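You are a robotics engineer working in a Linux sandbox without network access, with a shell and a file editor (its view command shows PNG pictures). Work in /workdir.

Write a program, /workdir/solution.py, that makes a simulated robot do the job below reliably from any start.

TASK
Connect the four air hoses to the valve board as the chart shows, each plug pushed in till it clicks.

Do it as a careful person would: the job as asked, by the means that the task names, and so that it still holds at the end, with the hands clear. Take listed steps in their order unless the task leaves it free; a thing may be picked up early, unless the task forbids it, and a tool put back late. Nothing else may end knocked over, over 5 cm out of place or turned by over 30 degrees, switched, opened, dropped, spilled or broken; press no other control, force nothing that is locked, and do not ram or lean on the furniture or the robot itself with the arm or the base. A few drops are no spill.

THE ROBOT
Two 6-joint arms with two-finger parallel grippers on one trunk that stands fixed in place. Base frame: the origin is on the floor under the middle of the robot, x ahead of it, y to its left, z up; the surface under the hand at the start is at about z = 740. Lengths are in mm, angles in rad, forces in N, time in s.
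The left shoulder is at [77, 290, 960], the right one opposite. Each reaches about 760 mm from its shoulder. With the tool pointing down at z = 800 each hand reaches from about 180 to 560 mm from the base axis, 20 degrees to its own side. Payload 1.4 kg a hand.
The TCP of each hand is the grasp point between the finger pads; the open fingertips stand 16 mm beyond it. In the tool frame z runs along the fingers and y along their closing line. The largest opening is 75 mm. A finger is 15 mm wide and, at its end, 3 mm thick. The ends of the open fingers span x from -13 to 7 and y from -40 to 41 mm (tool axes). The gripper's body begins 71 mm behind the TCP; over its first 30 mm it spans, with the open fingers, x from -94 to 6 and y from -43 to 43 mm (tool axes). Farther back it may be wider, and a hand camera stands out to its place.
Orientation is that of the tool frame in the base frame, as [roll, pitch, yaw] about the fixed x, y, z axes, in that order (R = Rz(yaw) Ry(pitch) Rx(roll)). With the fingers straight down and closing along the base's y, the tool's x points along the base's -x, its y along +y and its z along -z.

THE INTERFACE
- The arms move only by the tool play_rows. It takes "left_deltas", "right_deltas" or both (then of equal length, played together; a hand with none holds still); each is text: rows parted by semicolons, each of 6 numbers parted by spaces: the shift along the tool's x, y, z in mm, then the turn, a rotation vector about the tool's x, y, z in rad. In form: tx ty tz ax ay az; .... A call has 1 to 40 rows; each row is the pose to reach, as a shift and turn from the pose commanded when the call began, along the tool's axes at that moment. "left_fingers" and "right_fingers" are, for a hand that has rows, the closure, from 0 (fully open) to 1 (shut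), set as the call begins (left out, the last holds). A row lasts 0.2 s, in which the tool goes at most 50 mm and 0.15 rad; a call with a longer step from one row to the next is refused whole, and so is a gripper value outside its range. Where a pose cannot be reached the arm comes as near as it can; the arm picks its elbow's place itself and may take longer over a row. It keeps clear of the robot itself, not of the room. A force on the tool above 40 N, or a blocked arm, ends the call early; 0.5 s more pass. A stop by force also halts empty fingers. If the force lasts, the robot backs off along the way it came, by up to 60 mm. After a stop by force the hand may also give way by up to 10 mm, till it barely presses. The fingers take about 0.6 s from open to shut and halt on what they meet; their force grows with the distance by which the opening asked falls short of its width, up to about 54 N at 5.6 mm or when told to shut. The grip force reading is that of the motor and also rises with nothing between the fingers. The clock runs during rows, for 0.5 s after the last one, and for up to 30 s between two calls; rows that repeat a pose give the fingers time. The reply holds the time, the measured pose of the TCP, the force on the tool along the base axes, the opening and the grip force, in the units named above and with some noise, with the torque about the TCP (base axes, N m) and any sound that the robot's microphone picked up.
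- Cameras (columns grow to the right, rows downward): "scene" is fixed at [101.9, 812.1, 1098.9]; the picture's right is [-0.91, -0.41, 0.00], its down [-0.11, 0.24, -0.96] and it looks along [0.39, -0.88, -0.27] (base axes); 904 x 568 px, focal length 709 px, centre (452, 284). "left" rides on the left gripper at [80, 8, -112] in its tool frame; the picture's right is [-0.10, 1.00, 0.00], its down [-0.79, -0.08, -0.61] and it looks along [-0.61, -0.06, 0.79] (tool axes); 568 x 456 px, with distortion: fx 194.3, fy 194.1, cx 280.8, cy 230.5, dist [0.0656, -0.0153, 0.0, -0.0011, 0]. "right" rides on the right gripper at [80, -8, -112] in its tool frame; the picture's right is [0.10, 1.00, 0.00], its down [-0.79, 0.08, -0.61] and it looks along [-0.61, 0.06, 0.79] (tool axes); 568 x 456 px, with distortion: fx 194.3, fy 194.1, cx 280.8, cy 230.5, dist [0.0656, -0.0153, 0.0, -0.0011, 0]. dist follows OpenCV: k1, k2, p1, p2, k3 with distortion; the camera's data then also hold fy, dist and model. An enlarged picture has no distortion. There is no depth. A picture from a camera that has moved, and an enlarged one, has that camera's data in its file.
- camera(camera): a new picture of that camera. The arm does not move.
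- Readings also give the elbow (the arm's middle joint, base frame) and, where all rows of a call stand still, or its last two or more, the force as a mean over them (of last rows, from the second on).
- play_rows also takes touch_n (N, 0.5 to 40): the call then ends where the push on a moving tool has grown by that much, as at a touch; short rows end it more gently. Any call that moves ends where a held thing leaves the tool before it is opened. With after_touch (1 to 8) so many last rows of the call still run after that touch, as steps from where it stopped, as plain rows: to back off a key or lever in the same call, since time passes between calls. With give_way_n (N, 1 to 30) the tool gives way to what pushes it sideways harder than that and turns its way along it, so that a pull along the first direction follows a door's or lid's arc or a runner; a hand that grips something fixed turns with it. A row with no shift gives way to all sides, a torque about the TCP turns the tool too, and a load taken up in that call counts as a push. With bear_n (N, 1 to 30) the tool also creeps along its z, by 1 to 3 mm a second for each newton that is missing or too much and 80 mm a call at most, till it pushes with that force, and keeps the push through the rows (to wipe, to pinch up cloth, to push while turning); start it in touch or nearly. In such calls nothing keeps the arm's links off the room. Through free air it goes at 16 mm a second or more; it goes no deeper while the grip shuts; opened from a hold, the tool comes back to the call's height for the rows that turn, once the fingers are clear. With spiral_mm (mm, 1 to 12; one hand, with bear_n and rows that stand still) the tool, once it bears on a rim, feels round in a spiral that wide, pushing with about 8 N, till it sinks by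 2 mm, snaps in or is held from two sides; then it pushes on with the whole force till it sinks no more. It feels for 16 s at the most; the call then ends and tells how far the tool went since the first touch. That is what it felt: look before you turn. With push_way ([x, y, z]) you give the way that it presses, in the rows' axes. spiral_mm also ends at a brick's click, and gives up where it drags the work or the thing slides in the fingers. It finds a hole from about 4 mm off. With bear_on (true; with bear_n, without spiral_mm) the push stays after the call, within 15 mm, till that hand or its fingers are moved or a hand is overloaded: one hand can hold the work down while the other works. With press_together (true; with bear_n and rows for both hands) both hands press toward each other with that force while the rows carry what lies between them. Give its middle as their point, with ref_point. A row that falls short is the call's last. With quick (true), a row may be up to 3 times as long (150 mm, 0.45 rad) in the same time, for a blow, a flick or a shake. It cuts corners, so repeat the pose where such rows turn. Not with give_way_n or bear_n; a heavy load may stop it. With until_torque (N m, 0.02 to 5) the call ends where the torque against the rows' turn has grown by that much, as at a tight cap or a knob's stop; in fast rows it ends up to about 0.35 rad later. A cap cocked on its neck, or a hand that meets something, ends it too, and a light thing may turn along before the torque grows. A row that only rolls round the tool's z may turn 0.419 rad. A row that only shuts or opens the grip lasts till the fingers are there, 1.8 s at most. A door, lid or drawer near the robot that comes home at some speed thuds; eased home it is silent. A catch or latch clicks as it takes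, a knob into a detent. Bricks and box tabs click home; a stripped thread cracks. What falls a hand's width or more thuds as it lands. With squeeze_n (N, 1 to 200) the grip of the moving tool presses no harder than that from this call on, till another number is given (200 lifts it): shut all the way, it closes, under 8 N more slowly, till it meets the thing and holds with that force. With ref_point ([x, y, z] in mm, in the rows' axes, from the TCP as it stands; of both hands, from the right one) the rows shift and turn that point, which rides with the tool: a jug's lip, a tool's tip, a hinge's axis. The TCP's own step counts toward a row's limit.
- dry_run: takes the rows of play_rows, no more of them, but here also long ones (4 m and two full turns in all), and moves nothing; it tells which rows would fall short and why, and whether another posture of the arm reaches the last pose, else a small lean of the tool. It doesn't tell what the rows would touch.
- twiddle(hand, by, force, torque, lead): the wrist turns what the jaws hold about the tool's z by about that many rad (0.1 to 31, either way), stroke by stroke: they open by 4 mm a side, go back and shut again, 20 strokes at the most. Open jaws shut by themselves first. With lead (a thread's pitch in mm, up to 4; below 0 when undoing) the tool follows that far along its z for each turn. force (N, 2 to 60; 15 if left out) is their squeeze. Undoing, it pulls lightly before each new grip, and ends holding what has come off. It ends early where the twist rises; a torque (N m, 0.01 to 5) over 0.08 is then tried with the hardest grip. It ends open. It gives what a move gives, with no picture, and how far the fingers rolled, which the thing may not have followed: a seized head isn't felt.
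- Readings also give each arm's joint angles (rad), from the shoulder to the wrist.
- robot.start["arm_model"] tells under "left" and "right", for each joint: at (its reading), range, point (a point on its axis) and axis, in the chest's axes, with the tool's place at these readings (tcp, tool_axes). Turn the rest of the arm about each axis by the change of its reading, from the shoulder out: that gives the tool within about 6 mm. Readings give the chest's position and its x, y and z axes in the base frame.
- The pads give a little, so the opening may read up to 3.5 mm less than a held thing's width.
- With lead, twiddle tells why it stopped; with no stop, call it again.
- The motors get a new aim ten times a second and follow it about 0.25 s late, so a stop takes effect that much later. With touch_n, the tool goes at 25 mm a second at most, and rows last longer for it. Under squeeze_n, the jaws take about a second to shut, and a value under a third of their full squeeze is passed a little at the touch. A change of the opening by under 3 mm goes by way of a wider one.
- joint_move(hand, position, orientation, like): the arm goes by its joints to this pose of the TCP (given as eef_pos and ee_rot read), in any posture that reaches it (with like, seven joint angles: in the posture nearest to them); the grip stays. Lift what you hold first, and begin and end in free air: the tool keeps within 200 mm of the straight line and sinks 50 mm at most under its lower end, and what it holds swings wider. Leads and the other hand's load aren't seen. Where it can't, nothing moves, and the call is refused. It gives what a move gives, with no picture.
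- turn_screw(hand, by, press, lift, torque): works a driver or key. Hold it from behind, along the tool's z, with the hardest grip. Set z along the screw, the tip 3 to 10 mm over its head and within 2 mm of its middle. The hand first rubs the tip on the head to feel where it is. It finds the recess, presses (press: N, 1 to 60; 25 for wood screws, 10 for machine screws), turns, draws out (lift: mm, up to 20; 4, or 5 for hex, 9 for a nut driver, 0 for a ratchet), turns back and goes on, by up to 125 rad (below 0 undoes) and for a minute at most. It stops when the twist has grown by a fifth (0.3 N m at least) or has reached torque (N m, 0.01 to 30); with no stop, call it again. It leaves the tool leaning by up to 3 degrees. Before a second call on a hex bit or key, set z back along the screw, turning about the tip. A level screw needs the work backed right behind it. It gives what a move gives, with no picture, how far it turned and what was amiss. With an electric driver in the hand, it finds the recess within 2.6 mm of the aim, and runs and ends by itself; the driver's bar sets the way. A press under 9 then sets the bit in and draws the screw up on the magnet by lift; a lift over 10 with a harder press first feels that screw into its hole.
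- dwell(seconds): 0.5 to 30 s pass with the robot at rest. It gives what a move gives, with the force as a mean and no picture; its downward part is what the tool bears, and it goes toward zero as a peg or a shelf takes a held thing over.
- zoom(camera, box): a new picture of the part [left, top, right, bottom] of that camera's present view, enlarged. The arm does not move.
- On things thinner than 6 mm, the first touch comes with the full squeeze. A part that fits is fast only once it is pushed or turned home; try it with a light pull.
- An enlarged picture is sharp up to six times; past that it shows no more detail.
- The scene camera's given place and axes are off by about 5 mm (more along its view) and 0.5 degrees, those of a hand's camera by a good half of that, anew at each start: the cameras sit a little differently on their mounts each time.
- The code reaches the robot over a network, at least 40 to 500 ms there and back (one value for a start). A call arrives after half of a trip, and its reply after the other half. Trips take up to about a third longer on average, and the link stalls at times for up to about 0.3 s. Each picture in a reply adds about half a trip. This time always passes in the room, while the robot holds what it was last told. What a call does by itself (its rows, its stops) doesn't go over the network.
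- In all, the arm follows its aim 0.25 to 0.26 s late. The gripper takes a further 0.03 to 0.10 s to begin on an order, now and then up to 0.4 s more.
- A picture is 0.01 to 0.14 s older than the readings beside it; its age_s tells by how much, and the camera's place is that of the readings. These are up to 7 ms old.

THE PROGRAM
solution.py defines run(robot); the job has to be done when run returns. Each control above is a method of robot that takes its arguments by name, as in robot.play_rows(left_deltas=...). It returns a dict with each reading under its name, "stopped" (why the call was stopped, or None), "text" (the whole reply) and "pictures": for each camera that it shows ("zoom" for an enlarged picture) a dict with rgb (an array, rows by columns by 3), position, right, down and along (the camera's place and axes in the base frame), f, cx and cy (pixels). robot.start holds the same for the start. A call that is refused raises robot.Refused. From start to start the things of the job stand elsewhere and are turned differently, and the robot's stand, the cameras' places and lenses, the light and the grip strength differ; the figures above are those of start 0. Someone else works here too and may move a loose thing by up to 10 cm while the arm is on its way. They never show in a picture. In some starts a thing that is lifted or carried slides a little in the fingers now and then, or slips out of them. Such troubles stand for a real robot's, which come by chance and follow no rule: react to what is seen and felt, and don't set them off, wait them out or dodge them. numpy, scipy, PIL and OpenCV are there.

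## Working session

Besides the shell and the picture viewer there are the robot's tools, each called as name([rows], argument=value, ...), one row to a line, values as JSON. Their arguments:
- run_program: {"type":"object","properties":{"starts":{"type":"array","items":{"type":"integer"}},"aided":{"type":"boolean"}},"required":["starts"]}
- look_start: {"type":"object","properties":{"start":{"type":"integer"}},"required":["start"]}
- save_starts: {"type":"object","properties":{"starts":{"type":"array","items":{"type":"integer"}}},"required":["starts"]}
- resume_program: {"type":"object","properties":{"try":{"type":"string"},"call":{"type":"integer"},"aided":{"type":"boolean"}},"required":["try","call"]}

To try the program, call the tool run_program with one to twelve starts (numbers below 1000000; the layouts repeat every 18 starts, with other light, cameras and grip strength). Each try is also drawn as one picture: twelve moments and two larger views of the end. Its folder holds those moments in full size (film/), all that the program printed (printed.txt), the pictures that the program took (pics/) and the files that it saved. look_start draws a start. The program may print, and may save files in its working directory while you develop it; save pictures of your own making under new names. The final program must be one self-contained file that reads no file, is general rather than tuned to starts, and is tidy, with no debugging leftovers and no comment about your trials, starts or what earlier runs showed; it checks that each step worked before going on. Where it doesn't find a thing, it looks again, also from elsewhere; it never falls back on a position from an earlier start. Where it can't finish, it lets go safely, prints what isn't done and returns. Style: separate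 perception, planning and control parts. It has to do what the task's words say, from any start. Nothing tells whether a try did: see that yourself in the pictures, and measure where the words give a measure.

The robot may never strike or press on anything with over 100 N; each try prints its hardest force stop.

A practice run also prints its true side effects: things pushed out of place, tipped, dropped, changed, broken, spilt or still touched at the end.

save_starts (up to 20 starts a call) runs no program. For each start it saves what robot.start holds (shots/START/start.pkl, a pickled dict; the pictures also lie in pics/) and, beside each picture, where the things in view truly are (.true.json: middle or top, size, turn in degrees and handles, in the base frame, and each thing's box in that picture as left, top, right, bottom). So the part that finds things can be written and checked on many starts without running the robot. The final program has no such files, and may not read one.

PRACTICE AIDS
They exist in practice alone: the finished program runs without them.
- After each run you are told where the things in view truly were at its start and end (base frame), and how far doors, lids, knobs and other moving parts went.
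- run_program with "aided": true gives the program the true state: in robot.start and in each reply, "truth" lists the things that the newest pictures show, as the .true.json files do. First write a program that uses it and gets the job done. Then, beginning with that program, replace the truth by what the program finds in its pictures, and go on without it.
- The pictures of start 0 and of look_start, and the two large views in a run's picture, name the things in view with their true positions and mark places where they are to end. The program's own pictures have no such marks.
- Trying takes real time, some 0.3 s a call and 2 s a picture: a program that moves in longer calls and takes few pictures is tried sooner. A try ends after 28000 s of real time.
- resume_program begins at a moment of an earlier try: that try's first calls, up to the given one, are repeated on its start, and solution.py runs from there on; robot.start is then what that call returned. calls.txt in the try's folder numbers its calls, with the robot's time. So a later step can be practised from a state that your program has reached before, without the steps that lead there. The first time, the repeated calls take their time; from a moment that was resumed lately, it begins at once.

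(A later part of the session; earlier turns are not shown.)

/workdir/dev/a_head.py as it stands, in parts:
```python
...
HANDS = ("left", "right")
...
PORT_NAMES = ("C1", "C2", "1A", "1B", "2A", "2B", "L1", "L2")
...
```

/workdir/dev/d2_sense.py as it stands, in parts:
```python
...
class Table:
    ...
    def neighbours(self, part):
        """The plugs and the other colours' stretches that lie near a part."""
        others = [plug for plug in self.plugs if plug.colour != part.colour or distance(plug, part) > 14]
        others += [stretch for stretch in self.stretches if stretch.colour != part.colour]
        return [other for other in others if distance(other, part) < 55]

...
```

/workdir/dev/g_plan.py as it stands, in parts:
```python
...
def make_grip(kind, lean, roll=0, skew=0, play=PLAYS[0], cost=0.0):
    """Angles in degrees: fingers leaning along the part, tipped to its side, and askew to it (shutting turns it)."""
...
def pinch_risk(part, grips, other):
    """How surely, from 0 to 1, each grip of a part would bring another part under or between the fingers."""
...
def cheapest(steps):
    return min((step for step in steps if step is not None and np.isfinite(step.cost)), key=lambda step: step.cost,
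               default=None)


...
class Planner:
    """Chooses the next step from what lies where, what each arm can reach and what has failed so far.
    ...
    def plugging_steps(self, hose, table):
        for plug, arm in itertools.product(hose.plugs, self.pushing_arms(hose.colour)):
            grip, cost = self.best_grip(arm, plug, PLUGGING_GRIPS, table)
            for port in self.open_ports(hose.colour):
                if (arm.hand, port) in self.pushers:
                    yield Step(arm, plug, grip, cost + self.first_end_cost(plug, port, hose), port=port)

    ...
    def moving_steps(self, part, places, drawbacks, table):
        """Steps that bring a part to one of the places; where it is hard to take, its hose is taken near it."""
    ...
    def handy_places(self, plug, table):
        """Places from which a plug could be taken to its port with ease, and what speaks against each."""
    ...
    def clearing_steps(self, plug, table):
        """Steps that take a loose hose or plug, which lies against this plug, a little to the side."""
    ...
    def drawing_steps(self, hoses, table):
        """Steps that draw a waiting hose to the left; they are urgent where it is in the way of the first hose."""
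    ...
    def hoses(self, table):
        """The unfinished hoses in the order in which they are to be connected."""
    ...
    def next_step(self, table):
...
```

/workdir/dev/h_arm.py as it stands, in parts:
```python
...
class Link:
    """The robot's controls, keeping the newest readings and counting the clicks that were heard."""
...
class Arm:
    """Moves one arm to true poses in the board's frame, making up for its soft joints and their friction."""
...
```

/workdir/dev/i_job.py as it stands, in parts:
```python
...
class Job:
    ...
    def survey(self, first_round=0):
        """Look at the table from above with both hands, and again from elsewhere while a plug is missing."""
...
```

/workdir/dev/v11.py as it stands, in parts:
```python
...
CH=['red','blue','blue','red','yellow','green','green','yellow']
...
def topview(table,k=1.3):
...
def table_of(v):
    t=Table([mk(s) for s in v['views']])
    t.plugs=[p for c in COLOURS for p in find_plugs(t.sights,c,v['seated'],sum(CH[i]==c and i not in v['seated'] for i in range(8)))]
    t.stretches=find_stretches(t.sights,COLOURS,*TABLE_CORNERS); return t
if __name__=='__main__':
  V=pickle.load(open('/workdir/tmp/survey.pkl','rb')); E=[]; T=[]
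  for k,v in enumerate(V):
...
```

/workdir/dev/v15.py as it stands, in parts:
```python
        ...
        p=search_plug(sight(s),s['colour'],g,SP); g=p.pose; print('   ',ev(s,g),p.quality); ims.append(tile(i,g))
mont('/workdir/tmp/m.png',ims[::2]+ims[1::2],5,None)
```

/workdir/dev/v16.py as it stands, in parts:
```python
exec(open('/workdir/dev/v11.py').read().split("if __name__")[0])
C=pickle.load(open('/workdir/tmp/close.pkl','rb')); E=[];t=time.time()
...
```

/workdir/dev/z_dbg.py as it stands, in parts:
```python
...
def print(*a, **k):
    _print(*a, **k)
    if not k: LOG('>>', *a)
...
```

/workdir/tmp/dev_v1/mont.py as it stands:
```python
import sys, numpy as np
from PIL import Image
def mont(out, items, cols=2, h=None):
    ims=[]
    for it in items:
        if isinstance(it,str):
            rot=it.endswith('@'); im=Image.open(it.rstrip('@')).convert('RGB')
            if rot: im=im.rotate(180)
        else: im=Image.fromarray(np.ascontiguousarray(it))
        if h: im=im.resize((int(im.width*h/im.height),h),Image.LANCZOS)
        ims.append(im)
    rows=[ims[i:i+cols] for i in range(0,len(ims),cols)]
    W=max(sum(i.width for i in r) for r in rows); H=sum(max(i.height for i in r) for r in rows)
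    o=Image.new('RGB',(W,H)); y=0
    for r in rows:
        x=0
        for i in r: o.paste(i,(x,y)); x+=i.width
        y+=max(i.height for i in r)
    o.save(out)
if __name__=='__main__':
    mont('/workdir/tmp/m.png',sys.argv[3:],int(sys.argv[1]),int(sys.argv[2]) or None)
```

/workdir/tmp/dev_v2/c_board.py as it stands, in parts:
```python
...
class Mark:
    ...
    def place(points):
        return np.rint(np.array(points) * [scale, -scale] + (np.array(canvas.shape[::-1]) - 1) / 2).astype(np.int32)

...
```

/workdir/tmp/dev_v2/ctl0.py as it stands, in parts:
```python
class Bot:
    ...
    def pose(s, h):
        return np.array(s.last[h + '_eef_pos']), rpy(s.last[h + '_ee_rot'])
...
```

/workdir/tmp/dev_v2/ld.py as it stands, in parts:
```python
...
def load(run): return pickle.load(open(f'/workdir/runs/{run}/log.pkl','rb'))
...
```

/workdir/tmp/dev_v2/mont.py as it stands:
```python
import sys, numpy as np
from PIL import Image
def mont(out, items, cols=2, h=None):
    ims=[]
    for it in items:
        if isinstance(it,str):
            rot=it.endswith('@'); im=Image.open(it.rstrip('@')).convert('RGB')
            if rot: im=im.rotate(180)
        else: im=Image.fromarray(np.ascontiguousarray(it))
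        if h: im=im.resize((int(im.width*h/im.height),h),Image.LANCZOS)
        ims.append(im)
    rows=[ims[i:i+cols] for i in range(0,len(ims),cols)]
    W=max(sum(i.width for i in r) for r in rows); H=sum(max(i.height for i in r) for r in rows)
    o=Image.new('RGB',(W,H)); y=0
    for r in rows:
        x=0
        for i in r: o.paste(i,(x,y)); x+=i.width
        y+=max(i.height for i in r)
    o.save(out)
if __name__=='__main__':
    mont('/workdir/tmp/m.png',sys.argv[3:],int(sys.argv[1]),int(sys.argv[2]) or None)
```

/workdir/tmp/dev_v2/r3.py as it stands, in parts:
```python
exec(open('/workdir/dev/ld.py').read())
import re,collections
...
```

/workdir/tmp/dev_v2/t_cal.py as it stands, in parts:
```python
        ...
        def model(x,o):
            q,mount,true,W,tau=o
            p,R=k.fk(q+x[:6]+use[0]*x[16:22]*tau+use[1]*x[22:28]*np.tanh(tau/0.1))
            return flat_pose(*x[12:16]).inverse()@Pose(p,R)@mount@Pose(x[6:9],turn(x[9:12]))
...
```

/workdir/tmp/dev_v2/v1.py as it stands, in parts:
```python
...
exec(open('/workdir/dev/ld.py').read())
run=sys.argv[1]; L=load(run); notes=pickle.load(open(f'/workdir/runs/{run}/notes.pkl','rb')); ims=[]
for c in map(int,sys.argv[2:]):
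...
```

```bash
cd /workdir/dev; cat > p6.py <<'E'
exec(open('/workdir/dev/ld.py').read())
exec('CH='+open('/workdir/dev/v11.py').read().split("CH=")[1].split("if __name__")[0])
V=pickle.load(open('/workdir/tmp/survey.pkl','rb'))
cache={}
def planner_for(run):
    if run not in cache:
        cache.clear()
        L=load(run); notes=pickle.load(open(f'/workdir/runs/{run}/notes.pkl','rb')); plan=[n for n in notes if n[1]=='plan'][0]
        class R: start=L[0][2]
        link=Link(R); arms=[Arm(link,h) for h in HANDS]
        for a in arms: a.model.values=plan[4][a.hand]
        cache[run]=Planner(arms,CH)
    return cache[run]
def txt(s):
    d=np.degrees
    return s and f"{s.arm.hand} {s.part.colour} {type(s.part).__name__} {s.part.pose.p[:2].round()} -> {PORT_NAMES[s.port] if s.port is not None else (s.place.p[:2].round(), int(d(s.place.heading)))} grip {d([s.grip.lean,s.grip.roll,s.grip.skew]).round()} gap {s.grip.gap:.0f} cost {s.cost:.1f}"
if __name__=='__main__':
  ids=[int(a) for a in sys.argv[1:]] or range(len(V))
  for k in ids:
    v=V[k]; P=planner_for(v['run']); P.seated=set(v['seated']); t=table_of(v); t0=time.time(); s=P.next_step(t)
    o=(v['step'] or '').split(); old=' '.join(o[2:]).replace('array','').replace('np.float64','').replace('port False place','').replace('place None','')
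    print(k,v['run'][4:],'%.1fs'%(time.time()-t0),txt(s),'   || ',old[:90].strip(),flush=True)
E
python3 p6.py 2>&1 | cut -c1-200
```

```text
0 start2 0.9s left blue Plug [-24.  83.] -> (array([-85., 318.]), 90) grip [ 28. -10.   0.] gap 26 cost -4.3    ||  right green [ -36. -203. 7.] port L1  grip [36. 8. 8.] cost 2.0
1 start2 1.2s right green Plug [-56. 116.] -> 2B grip [36.  0.  0.] gap 26 cost 0.0    ||  left blue [-26. 84. 7.] port C2  grip [36. -8. 8.] cost 2.0
2 start2 1.1s left green Plug [-56. 127.] -> 2B grip [36.  8. -8.] gap 29 cost 2.7    ||  right yellow [-105. 171. 7.] port 2A  grip [36. 0. 0.] cost 4.2
3 start2 0.7s right green Plug [-56. 128.] -> 2B grip [42. 16. -8.] gap 29 cost 2.9    ||  left red [-155. -209. 7.] port 1B  grip [36. 0. 0.] cost 5.4
4 start2 0.5s right green Plug [-56. 128.] -> 2B grip [42. 16. -8.] gap 29 cost 1.7    ||  left red [-171. 183. 7.] port C1  grip [36. 0. 0.] cost 5.4
5 start2 0.6s right green Plug [-56. 128.] -> 2B grip [42. 16. -8.] gap 29 cost 3.1    ||  right yellow [-119. -218. 6.] port L2  grip [36. 0. 0.] cost 5.4
6 start2 0.4s right green Plug [-56. 128.] -> 2B grip [36.  8.  0.] gap 26 cost 2.7    ||  left blue [-111. -131. 8.] port 1A  grip [36. 0. 0.] cost 5.4
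7 start2 0.4s left green Plug [-56. 128.] -> 2B grip [36. -8.  0.] gap 26 cost 3.3    ||  right green [-56. 128. 7.] port 2B  grip [36. 0. 8.] cost 6.2
8 start2 0.3s left green Plug [-47. 128.] -> 2B grip [36. -8.  8.] gap 29 cost 1.8    ||  left green [-47. 128. 7.] port 2B  grip [36. -8. 8.] cost 6.0
9 start4 5.2s left blue Plug [-106.  248.] -> (array([-100.,  318.]), 90) grip [15.  0.  0.] gap 26 cost 2.0    ||  right green [-58. 174. 7.] port 2B  grip [36. 0. 0.] cost 2.8
10 start4 5.1s left blue Plug [-105.  248.] -> (array([-100.,  318.]), 90) grip [15.  0.  0.] gap 26 cost 8.0    ||  left blue [-105. 249. 7.] port C2  grip [36. 0. -8.] cost 4.4
11 start4 5.0s left yellow Plug [-166.  228.] -> (array([-190.,  318.]), 90) grip [15.  0.  0.] gap 26 cost 8.0    ||  left red [ -73. -236. 7.] port C1  grip [42. 0. 0.] cost 5.2
12 start4 0.6s right green Plug [ -49. -269.] -> L1 grip [30.  0.  8.] gap 29 cost 3.5    ||  right green [ -48. -271. 7.] port L1  grip [30. -8. 16.] cost 4.6
13 start4 0.9s left blue Plug [-106.  -97.] -> 1A grip [36.  0.  0.] gap 26 cost 0.0    ||  left blue [-106. -97. 7.] port 1A  grip [36. 0. 0.] cost 5.3
14 start4 0.7s left red Plug [-190.  191.] -> 1B grip [ 30. -16.  16.] gap 28 cost 4.0    ||  right yellow [-165. 229. 7.] port 2A  grip [36. 0. 0.] cost 5.4
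15 start4 0.2s right yellow Plug [-150. -159.] -> L2 grip [36.  0.  8.] gap 29 cost 0.2    ||  right yellow [-150. -158. 7.] port L2  grip [36. 0. 8.] cost 5.6
16 start4 0.4s left red Plug [-188.  -35.] -> 1B grip [36.  0. 24.] gap 36 cost 2.0    ||  left red [-188. -35. 7.] port 1B  grip [36. 0. 24.] cost 7.4
17 start0 1.3s left blue Plug [-84.  86.] -> (array([-80., 318.]), 90) grip [ 15.   0. 180.] gap 26 cost 2.0    ||  left blue [-85. 86. 7.]  (([-80., 318., 7.]), (90.0)) grip [ 0. 0. 180.] cost 2.0
18 start0 1.7s left red Plug [-173.  114.] -> (array([-165.,  318.]), 90) grip [ 15.   0. 180.] gap 26 cost 2.0    ||  left red [-174. 114. 7.]  (([-165., 318., 7.]), (90.0)) grip [ 0. 0. 180.] cost 2
19 start0 0.9s left green Plug [ -65. -134.] -> 2B grip [36.  0.  8.] gap 29 cost 4.5    ||  left green [ -64. -134. 7.] port 2B  grip [36. 0. 8.] cost 2.7
20 start0 0.7s right green Plug [-87. -83.] -> L1 grip [36.  0.  0.] gap 26 cost 0.0    ||  right green [-87. -83. 7.] port L1  grip [36. 0. 0.] cost 0.0
21 start0 5.7s left blue Stretch [-77. 179.] -> (array([-111.,  196.]), -84) grip [15.  0.  0.] gap 15 cost 10.2    ||  right green [-77. 128. 7.] port 2B  grip [36. -8. 16.] cost 5.3
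22 start0 0.3s left blue Plug [-58. 105.] -> (array([-75., 318.]), 90) grip [ 15.  18. 180.] gap 26 cost -4.6    ||  left blue [-58. 104. 7.]  (([-75., 318., 7.]), (90.0)) grip [ 28. -10. 180.] cost -
23 start0 0.6s left blue Plug [-78. 318.] -> C2 grip [36.  0.  0.] gap 26 cost 4.0    ||  left blue [-77. 317. 7.] port C2  grip [36. 0. 0.] cost 4.0
24 start0 0.4s left blue Plug [-105. -100.] -> 1A grip [36.  0.  0.] gap 26 cost 0.0    ||  left blue [-105. -100. 7.] port 1A  grip [36. 0. 0.] cost 0.0
25 start0 1.5s left yellow Plug [-136.  -25.] -> 2A grip [36.  8.  0.] gap 26 cost 2.8    ||  left yellow [-136. -21. 7.] port 2A  grip [36. 8. 0.] cost 2.8
26 start0 0.4s left yellow Plug [-140.  235.] -> (array([-60., 318.]), 90) grip [15.  0.  0.] gap 26 cost -6.0    ||  left yellow [-140. 235. 7.]  (([-60., 318., 7.]), (90.0)) grip [ 0. 0. 180.] cost 
27 start0 5.8s left red Plug [-166.  -21.] -> 1B grip [36.  0.  0.] gap 26 cost 14.0    ||  left yellow [-63. 275. 7.]  (([-80., 280., 7.]), (69.0)) grip [ 0. 0. 180.] cost 8.2
28 start0 5.3s left red Plug [-166.  -21.] -> 1B grip [36.  0.  0.] gap 26 cost 14.0    ||  left yellow [-82. 279. 7.]  (([-80., 280., 7.]), (69.0)) grip [ 0. 0. 180.] cost 8.0
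29 start0 5.4s left red Plug [-166.  -21.] -> 1B grip [36.  0.  0.] gap 26 cost 14.0    ||  left yellow [-84. 278. 7.]  (([-80., 280., 7.]), (69.0)) grip [ 0. 0. 180.] cost 8.0
30 start0 4.8s left red Plug [-168.  -21.] -> 1B grip [36.  0.  8.] gap 29 cost 14.2    ||  left yellow [-84. 276. 7.]  (([-80., 280., 7.]), (70.0)) grip [ 0. 0. 180.] cost 8.0
31 start0 5.5s left red Plug [-166.  -21.] -> 1B grip [36.  0.  0.] gap 26 cost 14.0    ||  left yellow [-82. 278. 7.]  (([-80., 280., 7.]), (70.0)) grip [ 0. 0. 180.] cost 8.0
32 start0 5.0s left red Plug [-166.  -21.] -> 1B grip [36.  0.  0.] gap 26 cost 14.0    ||  left yellow [-86. 278. 7.]  (([-80., 280., 7.]), (71.0)) grip [ 0. 0. 180.] cost 8.1
33 start12 1.4s left blue Plug [-70. 113.] -> (array([-70., 318.]), 90) grip [ 15.   0. 180.] gap 26 cost 2.0    ||  right green [ -49. -130. 7.] port L1  grip [36. 0. 24.] cost 2.0
34 start12 4.0s left yellow Plug [-94. 196.] -> (array([-115.,  318.]), 90) grip [15.  0.  0.] gap 26 cost 8.0    ||  left green [-46. 124. 7.] port 2B  grip [36. 0. 0.] cost 6.3
35 start12 1.1s left blue Plug [-69. 113.] -> (array([-60., 318.]), 90) grip [15.  0.  0.] gap 26 cost -6.0    ||  left blue [-70. 117. 7.]  (([-60., 318., 7.]), (90.0)) grip [ 0. 0. 180.] cost -6.0
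36 start12 0.7s left yellow Plug [-90. 200.] -> (array([-115.,  318.]), 90) grip [15.  0.  0.] gap 26 cost -6.0    ||  left yellow [-93. 197. 7.]  (([-115., 318., 7.]), (90.0)) grip [ 0. 0. 180.] cost
37 start12 0.4s left red Plug [-194.  205.] -> (array([-180.,  318.]), 90) grip [15.  0.  0.] gap 26 cost -6.0    ||  left red [-193. 205. 7.]  (([-180., 318., 7.]), (90.0)) grip [ 0. 0. 180.] cost -6
38 start12 0.5s left blue Plug [-70. -24.] -> 1A grip [36.  8.  8.] gap 29 cost 1.8    ||  left blue [-69. -24. 7.] port 1A  grip [36. 16. 0.] cost 1.1
39 start12 0.4s left blue Plug [-63. 327.] -> C2 grip [36.  0. 16.] gap 32 cost 0.9    ||  left blue [-60. 329. 7.] port C2  grip [36. 0. 0.] cost 0.0
40 start12 1.6s left yellow Plug [-123.  -26.] -> 2A grip [36.  0. -8.] gap 29 cost 2.7    ||  left yellow [-123. -26. 7.] port 2A  grip [ 36. 8. -24.] cost 4.8
41 start12 0.5s right yellow Plug [-131.  239.] -> L2 grip [42.  0. -8.] gap 29 cost 0.5    ||  right yellow [-131. 240. 7.] port L2  grip [42. 0. -8.] cost 0.5
42 start12 0.4s right yellow Plug [-132.  239.] -> L2 grip [42.  0. -8.] gap 29 cost 0.5    ||  right yellow [-132. 240. 7.] port L2  grip [42. -8. 0.] cost 1.5
43 start12 0.5s right yellow Plug [-131.  239.] -> L2 grip [42.  0. -8.] gap 29 cost 2.2    ||  right yellow [-130. 239. 7.] port L2  grip [ 42. -16. -16.] cost 4.3
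44 start12 2.2s left red Plug [-180.  -21.] -> 1B grip [36.  0.  0.] gap 26 cost 0.0    ||  left red [-180. -22. 7.] port 1B  grip [36. -8. 0.] cost 0.3
45 start12 0.4s left red Plug [-191.  274.] -> C1 grip [36.  0. -8.] gap 29 cost 0.2    ||  left red [-190. 274. 7.] port C1  grip [36. 0. -8.] cost 0.2
46 start14 4.6s left red Plug [-42.  66.] -> (array([-60., 318.]), 90) grip [28.  0.  0.] gap 26 cost -5.7    ||  left red [-42. 67. 7.]  (([-60., 318., 7.]), (90.0)) grip [ 0. 0. 180.] cost -6.0
47 start14 4.0s right green Plug [ -63. -125.] -> L1 grip [36. -8.  8.] gap 29 cost 0.5    ||  right green [ -62. -125. 7.] port L1  grip [36. 0. 8.] cost 0.2
48 start14 4.9s right green Plug [-97. 147.] -> 2B grip [36. -8.  0.] gap 22 cost 6.4    ||  right green [-96. 148. 7.] port 2B  grip [36. -8. 8.] cost 4.3
49 start14 1.5s left blue Plug [-108.   90.] -> (array([-60., 318.]), 90) grip [ 15.   0. 180.] gap 26 cost -6.0    ||  left blue [-108. 90. 7.]  (([-60., 318., 7.]), (90.0)) grip [ 0. 0. 180.] cost -
50 start14 3.3s left yellow Plug [-195.  229.] -> (array([-165.,  318.]), 90) grip [ 15.   0. 180.] gap 26 cost -6.0    ||  left yellow [-195. 229. 7.]  (([-165., 318., 7.]), (90.0)) grip [ 0. 0. 180.
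51 start14 4.3s left red Stretch [-44. 219.] -> (array([-111.,  278.]), 77) grip [15.  0.  0.] gap 10 cost -2.6    ||  left red [-47. 257. 7.]  (([-115., 318., 7.]), (90.0)) grip [ 0. 0. 180.] cost -2
52 start14 0.7s left blue Plug [-61. 317.] -> C2 grip [36.  8. -8.] gap 29 cost 7.5    ||  left blue [-60. 320. 7.] port C2  grip [36. 0. 0.] cost 4.4
53 start14 0.5s left blue Plug [-62. -98.] -> 1A grip [42.  8.  0.] gap 26 cost 0.7    ||  left blue [-63. -98. 7.] port 1A  grip [42. 8. 0.] cost 0.8
54 start14 0.9s left red Plug [-140.   -4.] -> 1B grip [36.  8.  0.] gap 26 cost 0.3    ||  left red [-140. -4. 7.] port 1B  grip [36. 8. 0.] cost 0.3
55 start14 0.2s left red Plug [-122.  296.] -> C1 grip [36.  0.  0.] gap 26 cost 0.0    ||  left red [-121. 297. 7.] port C1  grip [36. 0. 0.] cost 0.0
56 start14 0.7s left yellow Plug [-172.  317.] -> 2A grip [36.  0.  0.] gap 26 cost 5.0    ||  left yellow [-171. 317. 7.] port 2A  grip [36. 0. 0.] cost 5.0
57 start14 0.1s right yellow Plug [-163. -107.] -> L2 grip [ 36.   0. -16.] gap 32 cost 0.9    ||  right yellow [-163. -107. 7.] port L2  grip [30. 0. 0.] cost 0.5
58 start14 0.1s right yellow Plug [-164. -107.] -> L2 grip [ 36.   0. -16.] gap 32 cost 0.9    ||  right yellow [-164. -107. 7.] port L2  grip [30. 0. 8.] cost 1.7
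59 start14 0.2s right yellow Plug [-164. -108.] -> L2 grip [ 36.   0. -16.] gap 32 cost 0.9    ||  right yellow [-164. -108. 7.] port L2  grip [30. -8. 0.] cost 2.8
60 start14 0.1s right yellow Plug [-164. -108.] -> L2 grip [ 36.   0. -16.] gap 32 cost 0.9    ||  right yellow [-164. -108. 7.] port L2  grip [30. 0. -8.] cost 3.7
61 start14 0.1s right yellow Plug [-164. -108.] -> L2 grip [ 36.   0. -16.] gap 32 cost 0.9    ||  right yellow [-164. -108. 7.] port L2  grip [30. 8. 0.] cost 4.8
62 start16 4.1s left blue Plug [-68. 106.] -> (array([-120.,  318.]), 90) grip [ 15.   0. 180.] gap 26 cost 2.0    ||  left blue [-70. 105. 7.]  (([-115., 318., 7.]), (90.0)) grip [ 0. 0. 180.] cost -
63 start16 2.0s left yellow Plug [-186.  260.] -> (array([-155.,  318.]), 90) grip [ 15.   0. 180.] gap 26 cost 2.0    ||  left yellow [-186. 262. 7.]  (([-155., 318., 7.]), (90.0)) grip [ 0. -10. 180
64 start16 1.8s left red Plug [-215.  165.] -> (array([-190.,  318.]), 90) grip [ 15.   0. 180.] gap 26 cost 2.0    ||  left red [-218. 164. 7.]  (([-190., 318., 7.]), (90.0)) grip [ 0. 10. 180.] cost
65 start16 2.1s left blue Plug [-83. -19.] -> 1A grip [36.  0.  0.] gap 26 cost 14.0    ||  left blue [-83. -19. 7.] port 1A  grip [36. 0. 0.] cost 14.0
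66 start16 1.7s left blue Plug [-100.   74.] -> 1A grip [36.  0.  0.] gap 26 cost 14.0    ||  left blue [-101. 76. 7.] port 1A  grip [36. 0. 0.] cost 14.0
67 start16 0.1s left blue Plug [-119.  340.] -> C2 grip [36.  0.  0.] gap 26 cost 0.0    ||  left blue [-119. 342. 7.] port C2  grip [36. 0. 0.] cost 0.0
68 start16 0.6s left yellow Plug [-135.  -19.] -> 2A grip [36.  0.  0.] gap 26 cost 2.5    ||  left yellow [-138. -19. 7.] port 2A  grip [36. 0. 0.] cost 2.5
69 start16 0.2s right yellow Plug [-166.  224.] -> L2 grip [36. -8.  0.] gap 26 cost 0.3    ||  right yellow [-166. 226. 7.] port L2  grip [36. 8. 0.] cost 0.3
70 start16 0.7s left red Plug [-184.  -18.] -> 1B grip [36.  0.  0.] gap 26 cost 0.0    ||  left red [-184. -18. 7.] port 1B  grip [36. 0. 0.] cost 0.0
71 start16 0.6s left red Plug [-96.  23.] -> 1B grip [36.  0.  0.] gap 26 cost 0.0    ||  left red [-100. 23. 7.] port 1B  grip [36. 0. 0.] cost 0.0
72 start16 0.1s left red Plug [-194.  273.] -> C1 grip [ 30.   8. -16.] gap 32 cost 1.7    ||  left red [-194. 274. 7.] port C1  grip [ 30. 8. -16.] cost 1.7
73 start16 0.0s None    ||  
74 start16 0.0s None    ||  
75 start5 3.0s right green Plug [ -47. -221.] -> L1 grip [36.  0.  8.] gap 29 cost 0.2    ||  right green [ -47. -221. 7.] port L1  grip [36. 0. 8.] cost 0.2
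76 start5 3.0s left green Plug [-40. 105.] -> 2B grip [36.  0.  0.] gap 26 cost 0.0    ||  left green [-39. 106. 7.] port 2B  grip [36. 0. 0.] cost 0.0
77 start5 1.9s left yellow Plug [-51. 257.] -> (array([-130.,  318.]), 90) grip [15.  0.  0.] gap 26 cost -6.0    ||  left yellow [-51. 257. 7.]  (([-130., 318., 7.]), (90.0)) grip [ 0. 0. 180.] cost 
78 start5 3.2s left red Plug [-182.  117.] -> (array([-180.,  318.]), 90) grip [ 15.   0. 180.] gap 26 cost -6.0    ||  left red [-181. 118. 7.]  (([-180., 318., 7.]), (90.0)) grip [ 0. 0. 180.] cost 
79 start5 3.3s left yellow Stretch [-113.  232.] -> (array([-150.,  242.]), -67) grip [15.  0.  0.] gap 15 cost 4.0    ||  left blue [-89. 186. 7.]  (([-75., 318., 7.]), (90.0)) grip [ 0. 0. 180.] cos
80 start5 0.5s left blue Plug [-88. -13.] -> 1A grip [36. -8. -8.] gap 29 cost 2.7    ||  left blue [-90. -12. 7.] port 1A  grip [36. 8. 0.] cost 0.3
81 start5 0.1s left blue Plug [-77. 340.] -> C2 grip [36.  8. -8.] gap 29 cost 5.7    ||  left blue [-79. 340. 7.] port C2  grip [36. 8. 0.] cost 3.6
82 start5 1.8s left red Plug [-183.  -18.] -> 1B grip [36.  0.  0.] gap 26 cost 14.0    ||  left yellow [-94. 180. 7.] port 2A  grip [36. 0. -8.] cost 6.0
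83 start5 0.2s right yellow Plug [-145.  249.] -> L2 grip [36.  0.  0.] gap 26 cost 0.0    ||  right yellow [-144. 250. 7.] port L2  grip [36. 0. 0.] cost 0.0
84 start5 0.7s left red Plug [-182.  -19.] -> 1B grip [36.  0.  0.] gap 26 cost 0.0    ||  left red [-182. -18. 7.] port 1B  grip [36. 0. 0.] cost 0.0
85 start5 0.2s left red Plug [-180.  279.] -> C1 grip [36.  0. -8.] gap 29 cost 0.2    ||  left red [-180. 279. 7.] port C1  grip [36. 8. 0.] cost 0.3
86 start8 2.2s left yellow Plug [-181.  184.] -> (array([-150.,  318.]), 90) grip [ 15.   0. 180.] gap 26 cost 2.0    ||  left yellow [-180. 185. 6.]  (([-150., 318., 7.]), (90.0)) grip [ 0. 0. 180.] 
87 start8 1.8s left red Plug [-189.  117.] -> (array([-190.,  318.]), 90) grip [ 15.   0. 180.] gap 26 cost 2.0    ||  left red [-188. 117. 7.]  (([-190., 318., 7.]), (90.0)) grip [ 0. 0. 180.] cost 2
88 start8 1.7s left blue Stretch [-103.   69.] -> (array([-123.,  266.]), -83) grip [15.  0.  0.] gap 15 cost 4.2    ||  right green [ -72. -133. 7.] port L1  grip [36. 0. 8.] cost 5.2
89 start8 5.2s left blue Plug [ -78. -216.] -> 1A grip [36.  0.  0.] gap 26 cost 18.8    ||  left green [-91. 137. 8.] port 2B  grip [36. 0. -8.] cost 6.4
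90 start8 0.3s left blue Plug [-113.  121.] -> (array([-100.,  318.]), 90) grip [ 15.   0. 180.] gap 26 cost -6.0    ||  left blue [-112. 120. 7.]  (([-100., 318., 7.]), (90.0)) grip [ 0. 0. 180.] cos
91 start8 0.5s left blue Plug [-93. -21.] -> 1A grip [36.  0.  8.] gap 29 cost 0.2    ||  left blue [-92. -20. 7.] port 1A  grip [36. 0. 8.] cost 0.2
92 start8 0.1s left blue Plug [-102.  335.] -> C2 grip [36.  0.  0.] gap 26 cost 0.0    ||  left blue [-101. 335. 7.] port C2  grip [36. 0. 0.] cost 0.0
93 start8 0.5s left yellow Plug [-147.  -20.] -> 2A grip [36.  0.  0.] gap 26 cost 2.5    ||  left yellow [-147. -20. 7.] port 2A  grip [36. 0. 0.] cost 2.5
94 start8 0.2s right yellow Plug [-166.  227.] -> L2 grip [36.  0.  0.] gap 26 cost 0.0    ||  right yellow [-165. 228. 7.] port L2  grip [36. 0. 0.] cost 0.0
95 start8 0.6s left red Plug [-181.  -19.] -> 1B grip [36.  0.  0.] gap 26 cost 0.0    ||  left red [-180. -19. 7.] port 1B  grip [36. 0. 0.] cost 0.0
96 start8 0.2s left red Plug [-191.  278.] -> C1 grip [36.  8. -8.] gap 29 cost 0.5    ||  left red [-191. 279. 6.] port C1  grip [30. 0. -8.] cost 0.7
```

```bash
cd /workdir/dev; cat > p7.py <<'E'
exec(open('/workdir/dev/p6.py').read().split("if __name__=='__main__':\n  ids")[0])
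ims=[]
for k in map(int,sys.argv[1:]):
    v=V[k]; P=planner_for(v['run']); P.seated=set(v['seated']); t=table_of(v); print('==',k,v['run'],[PORT_NAMES[p] for p in v['seated']])
    hs=P.hoses(t); im,px=topview(t); ims.append(im)
    for s in sorted(P.drawing_steps(hs,t),key=lambda s:s.cost)[:2]: print('   draw',txt(s))
    for p in hs[0].plugs:
        print('  plug',p.colour,p.pose.p.round(),[ (o.colour[0],type(o).__name__[0],float(pinch_risk(p,[make_grip(Plug,36)],o)[0].round(1))) for o in t.neighbours(p)])
        print('     ease',txt(cheapest(P.moving_steps(p,*P.handy_places(p,t),t)))); print('     clear',txt(cheapest(P.clearing_steps(p,t))))
    for s in sorted(P.plugging_steps(hs[0],t),key=lambda s:s.cost)[:2]: print('   plug',txt(s))
    s=P.next_step(t)
    if s is not None:
        cv2.circle(im,px(s.part.pose.p),9,(255,0,255),1)
        if s.place is not None: cv2.arrowedLine(im,px(s.part.pose.p),px(s.place.p),(0,0,0),1,tipLength=0.05)
    cv2.putText(im,str(k),(5,25),0,0.9,(255,255,255),2)
mont('/workdir/tmp/m.png',ims,2,None)
E
python3 p7.py 62 89 82 79 21 27 88 51 2>&1 | cut -c1-230
```

```text
== 62 021_start16 []
   draw left blue Plug [-68. 106.] -> (array([-120.,  318.]), 90) grip [ 15.   0. 180.] gap 26 cost 2.0
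   draw left yellow Plug [-189.  259.] -> (array([-145.,  318.]), 90) grip [ 15.   0. 180.] gap 26 cost 2.0
  plug green [-63. -89.   7.] [('b', 'S', 0.0), ('b', 'S', 0.8), ('b', 'S', 1.0), ('b', 'S', 0.0), ('b', 'S', 1.0), ('b', 'S', 1.0), ('b', 'S', 1.0), ('b', 'S', 1.0), ('b', 'S', 1.0), ('b', 'S', 1.0), ('b', 'S', 1.0), ('b', 'S', 0
     ease right green Plug [-63. -89.] -> (array([-140., -120.]), -46) grip [ 15.   0. 165.] gap 32 cost 27.4
     clear right blue Stretch [ -78. -134.] -> (array([-116., -130.]), -79) grip [15.  0.  0.] gap 15 cost 2.1
  plug green [-58. 250.   7.] []
     ease left green Plug [-58. 250.] -> (array([-110.,  280.]), 84) grip [15.  0.  0.] gap 26 cost 0.5
     clear None
   plug right green Plug [-58. 250.] -> 2B grip [36.  0.  0.] gap 26 cost 9.0
   plug right green Plug [-58. 250.] -> L1 grip [36.  0.  0.] gap 26 cost 10.7
== 89 021_start8 ['L1']
   draw left blue Stretch [-104.   69.] -> (array([-122.,  266.]), -85) grip [ 15.   0. -15.] gap 20 cost 34.5
   draw left blue Stretch [-106.   84.] -> (array([-123.,  282.]), -89) grip [15.  0.  0.] gap 15 cost 35.0
  plug green [-91. 137.   7.] [('b', 'P', 1.0), ('b', 'S', 0.0)]
     ease left green Plug [-91. 137.] -> (array([-80., 120.]), 2) grip [ 15.   0. -15.] gap 32 cost 22.0
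     clear left blue Stretch [-104.   69.] -> (array([-141.,   77.]), -81) grip [ 15.   0. -15.] gap 20 cost 26.5
   plug left green Plug [-91. 137.] -> 2B grip [ 36.   0. -16.] gap 32 cost 20.9
   plug right green Plug [-91. 137.] -> 2B grip [ 36.   0. -16.] gap 32 cost 20.9
== 82 021_start5 ['C2', '1A', '2B', 'L1']
  plug yellow [-99. 179.   6.] [('b', 'S', 0.0), ('b', 'S', 0.2), ('b', 'S', 1.0), ('b', 'S', 1.0)]
     ease left yellow Plug [-99. 179.] -> (array([-140.,  200.]), -47) grip [15.  0.  0.] gap 26 cost 25.9
     clear None
   plug left yellow Plug [-99. 179.] -> 2A grip [36.  0.  0.] gap 26 cost 28.9
   plug right yellow Plug [-99. 179.] -> 2A grip [36.  0.  0.] gap 26 cost inf
== 79 021_start5 ['2B', 'L1']
   draw left yellow Stretch [-113.  232.] -> (array([-150.,  242.]), -67) grip [15.  0.  0.] gap 15 cost 4.0
   draw left yellow Stretch [-119.  247.] -> (array([-156.,  257.]), -67) grip [15.  0.  0.] gap 15 cost 4.3
  plug blue [ -90. -152.    7.] []
     ease right blue Plug [ -90. -152.] -> (array([ -80., -200.]), -89) grip [ 15.   0. 180.] gap 26 cost 3.7
     clear None
  plug blue [-90. 186.   7.] [('y', 'S', 0.0), ('y', 'S', 0.0), ('y', 'S', 1.0), ('y', 'S', 1.0), ('y', 'S', 1.0), ('y', 'S', 1.0), ('y', 'S', 0.0), ('y', 'S', 1.0), ('y', 'S', 1.0), ('y', 'S', 0.0), ('y', 'S', 1.0)]
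     ease left blue Plug [-90. 186.] -> (array([-80., 240.]), 75) grip [15. 10.  0.] gap 26 cost 26.5
     clear left yellow Stretch [-113.  232.] -> (array([-150.,  242.]), -67) grip [15.  0.  0.] gap 15 cost 2.0
   plug left blue Plug [ -90. -152.] -> 1A grip [36.  8.  0.] gap 26 cost 7.5
   plug right blue Plug [ -90. -152.] -> 1A grip [30.  0. 16.] gap 32 cost 9.0
== 21 021_start0 ['L1']
  plug green [-77. 127.   7.] [('y', 'S', 0.0), ('y', 'S', 0.0), ('y', 'S', 0.0), ('y', 'S', 0.0), ('y', 'S', 0.0), ('y', 'S', 0.0), ('y', 'S', 0.0), ('b', 'S', 1.0), ('b', 'S', 1.0), ('b', 'S', 1.0), ('b', 'S', 1.0), ('b', 'S', 1
     ease left green Stretch [-106.   23.] -> (array([-110.,  -24.]), 79) grip [ 15.   9. 180.] gap 10 cost 8.2
     clear left blue Stretch [-77. 179.] -> (array([-111.,  196.]), -84) grip [15.  0.  0.] gap 15 cost 2.2
   plug right green Plug [-77. 127.] -> 2B grip [36. -8. 16.] gap 32 cost 25.5
   plug left green Plug [-77. 127.] -> 2B grip [ 30. -16.   8.] gap 29 cost 26.4
== 27 021_start0 ['C2', '1A', '2B', 'L1']
  plug yellow [-44. -30.   7.] [('g', 'S', 1.0)]
     ease left yellow Stretch [-101.   56.] -> (array([-167.,   46.]), -80) grip [15.  0.  0.] gap 15 cost 5.9
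     clear None
  plug yellow [-64. 274.   7.] []
     ease left yellow Plug [-64. 274.] -> (array([-80., 280.]), 43) grip [15.  0.  0.] gap 26 cost 0.5
     clear None
   plug right yellow Plug [-64. 274.] -> L2 grip [ 42. -16.  16.] gap 32 cost 15.5
   plug left yellow Plug [-64. 274.] -> 2A grip [36.  0.  0.] gap 26 cost 15.8
== 88 021_start8 []
   draw left blue Stretch [-103.   69.] -> (array([-123.,  266.]), -83) grip [15.  0.  0.] gap 15 cost 4.2
   draw left blue Stretch [-106.   88.] -> (array([-125.,  285.]), -88) grip [15.  9.  0.] gap 10 cost 5.6
  plug green [ -72. -133.    7.] [('b', 'S', 0.0), ('b', 'S', 0.0), ('b', 'S', 0.0), ('b', 'S', 0.5), ('b', 'S', 1.0), ('b', 'S', 1.0), ('b', 'S', 0.9), ('b', 'S', 0.9), ('b', 'S', 0.9), ('b', 'S', 0.9), ('b', 'S', 1.0), ('b', 'S'
     ease left green Stretch [-73. -95.] -> (array([-141., -122.]), -78) grip [15.  0.  0.] gap 15 cost 2.5
     clear right blue Stretch [ -79. -177.] -> (array([-117., -179.]), -78) grip [15.  0.  0.] gap 15 cost 1.9
  plug green [-101.  204.    7.] [('y', 'S', 0.0), ('y', 'S', 0.0), ('y', 'S', 0.0), ('y', 'S', 0.0), ('y', 'S', 0.0), ('y', 'S', 0.0), ('y', 'S', 0.0), ('y', 'S', 0.0)]
     ease left green Plug [-101.  204.] -> (array([-80., 200.]), 70) grip [15.  0.  0.] gap 26 cost 0.5
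     clear None
   plug right green Plug [-101.  204.] -> 2B grip [36.  0.  0.] gap 26 cost 7.9
   plug left green Plug [-101.  204.] -> 2B grip [30.  0. -8.] gap 29 cost 8.6
== 51 021_start14 ['2B', 'L1']
   draw left red Stretch [-44. 219.] -> (array([-111.,  278.]), 77) grip [15.  0.  0.] gap 10 cost -2.6
   draw left red Stretch [-44. 219.] -> (array([-111.,  278.]), 77) grip [ 15.   0. 180.] gap 10 cost -1.3
  plug blue [-69. -17.   7.] [('r', 'S', 1.0), ('r', 'S', 1.0), ('r', 'S', 1.0), ('r', 'S', 1.0), ('g', 'S', 0.0), ('g', 'S', 0.0)]
     ease left blue Stretch [-76.  82.] -> (array([-117.,  138.]), -82) grip [15.  0.  0.] gap 15 cost 4.1
     clear left red Stretch [-59.  78.] -> (array([-97.,  80.]), -85) grip [15.  0.  0.] gap 15 cost 3.0
  plug blue [-63. 321.   7.] []
     ease left blue Plug [-63. 321.] -> (array([-110.,  280.]), 65) grip [15. 10.  0.] gap 26 cost 1.5
     clear None
   plug left blue Plug [-63. 321.] -> C2 grip [36.  0. -8.] gap 29 cost 4.8
   plug left blue Plug [-63. 321.] -> 1A grip [36.  0. -8.] gap 29 cost 9.7
```

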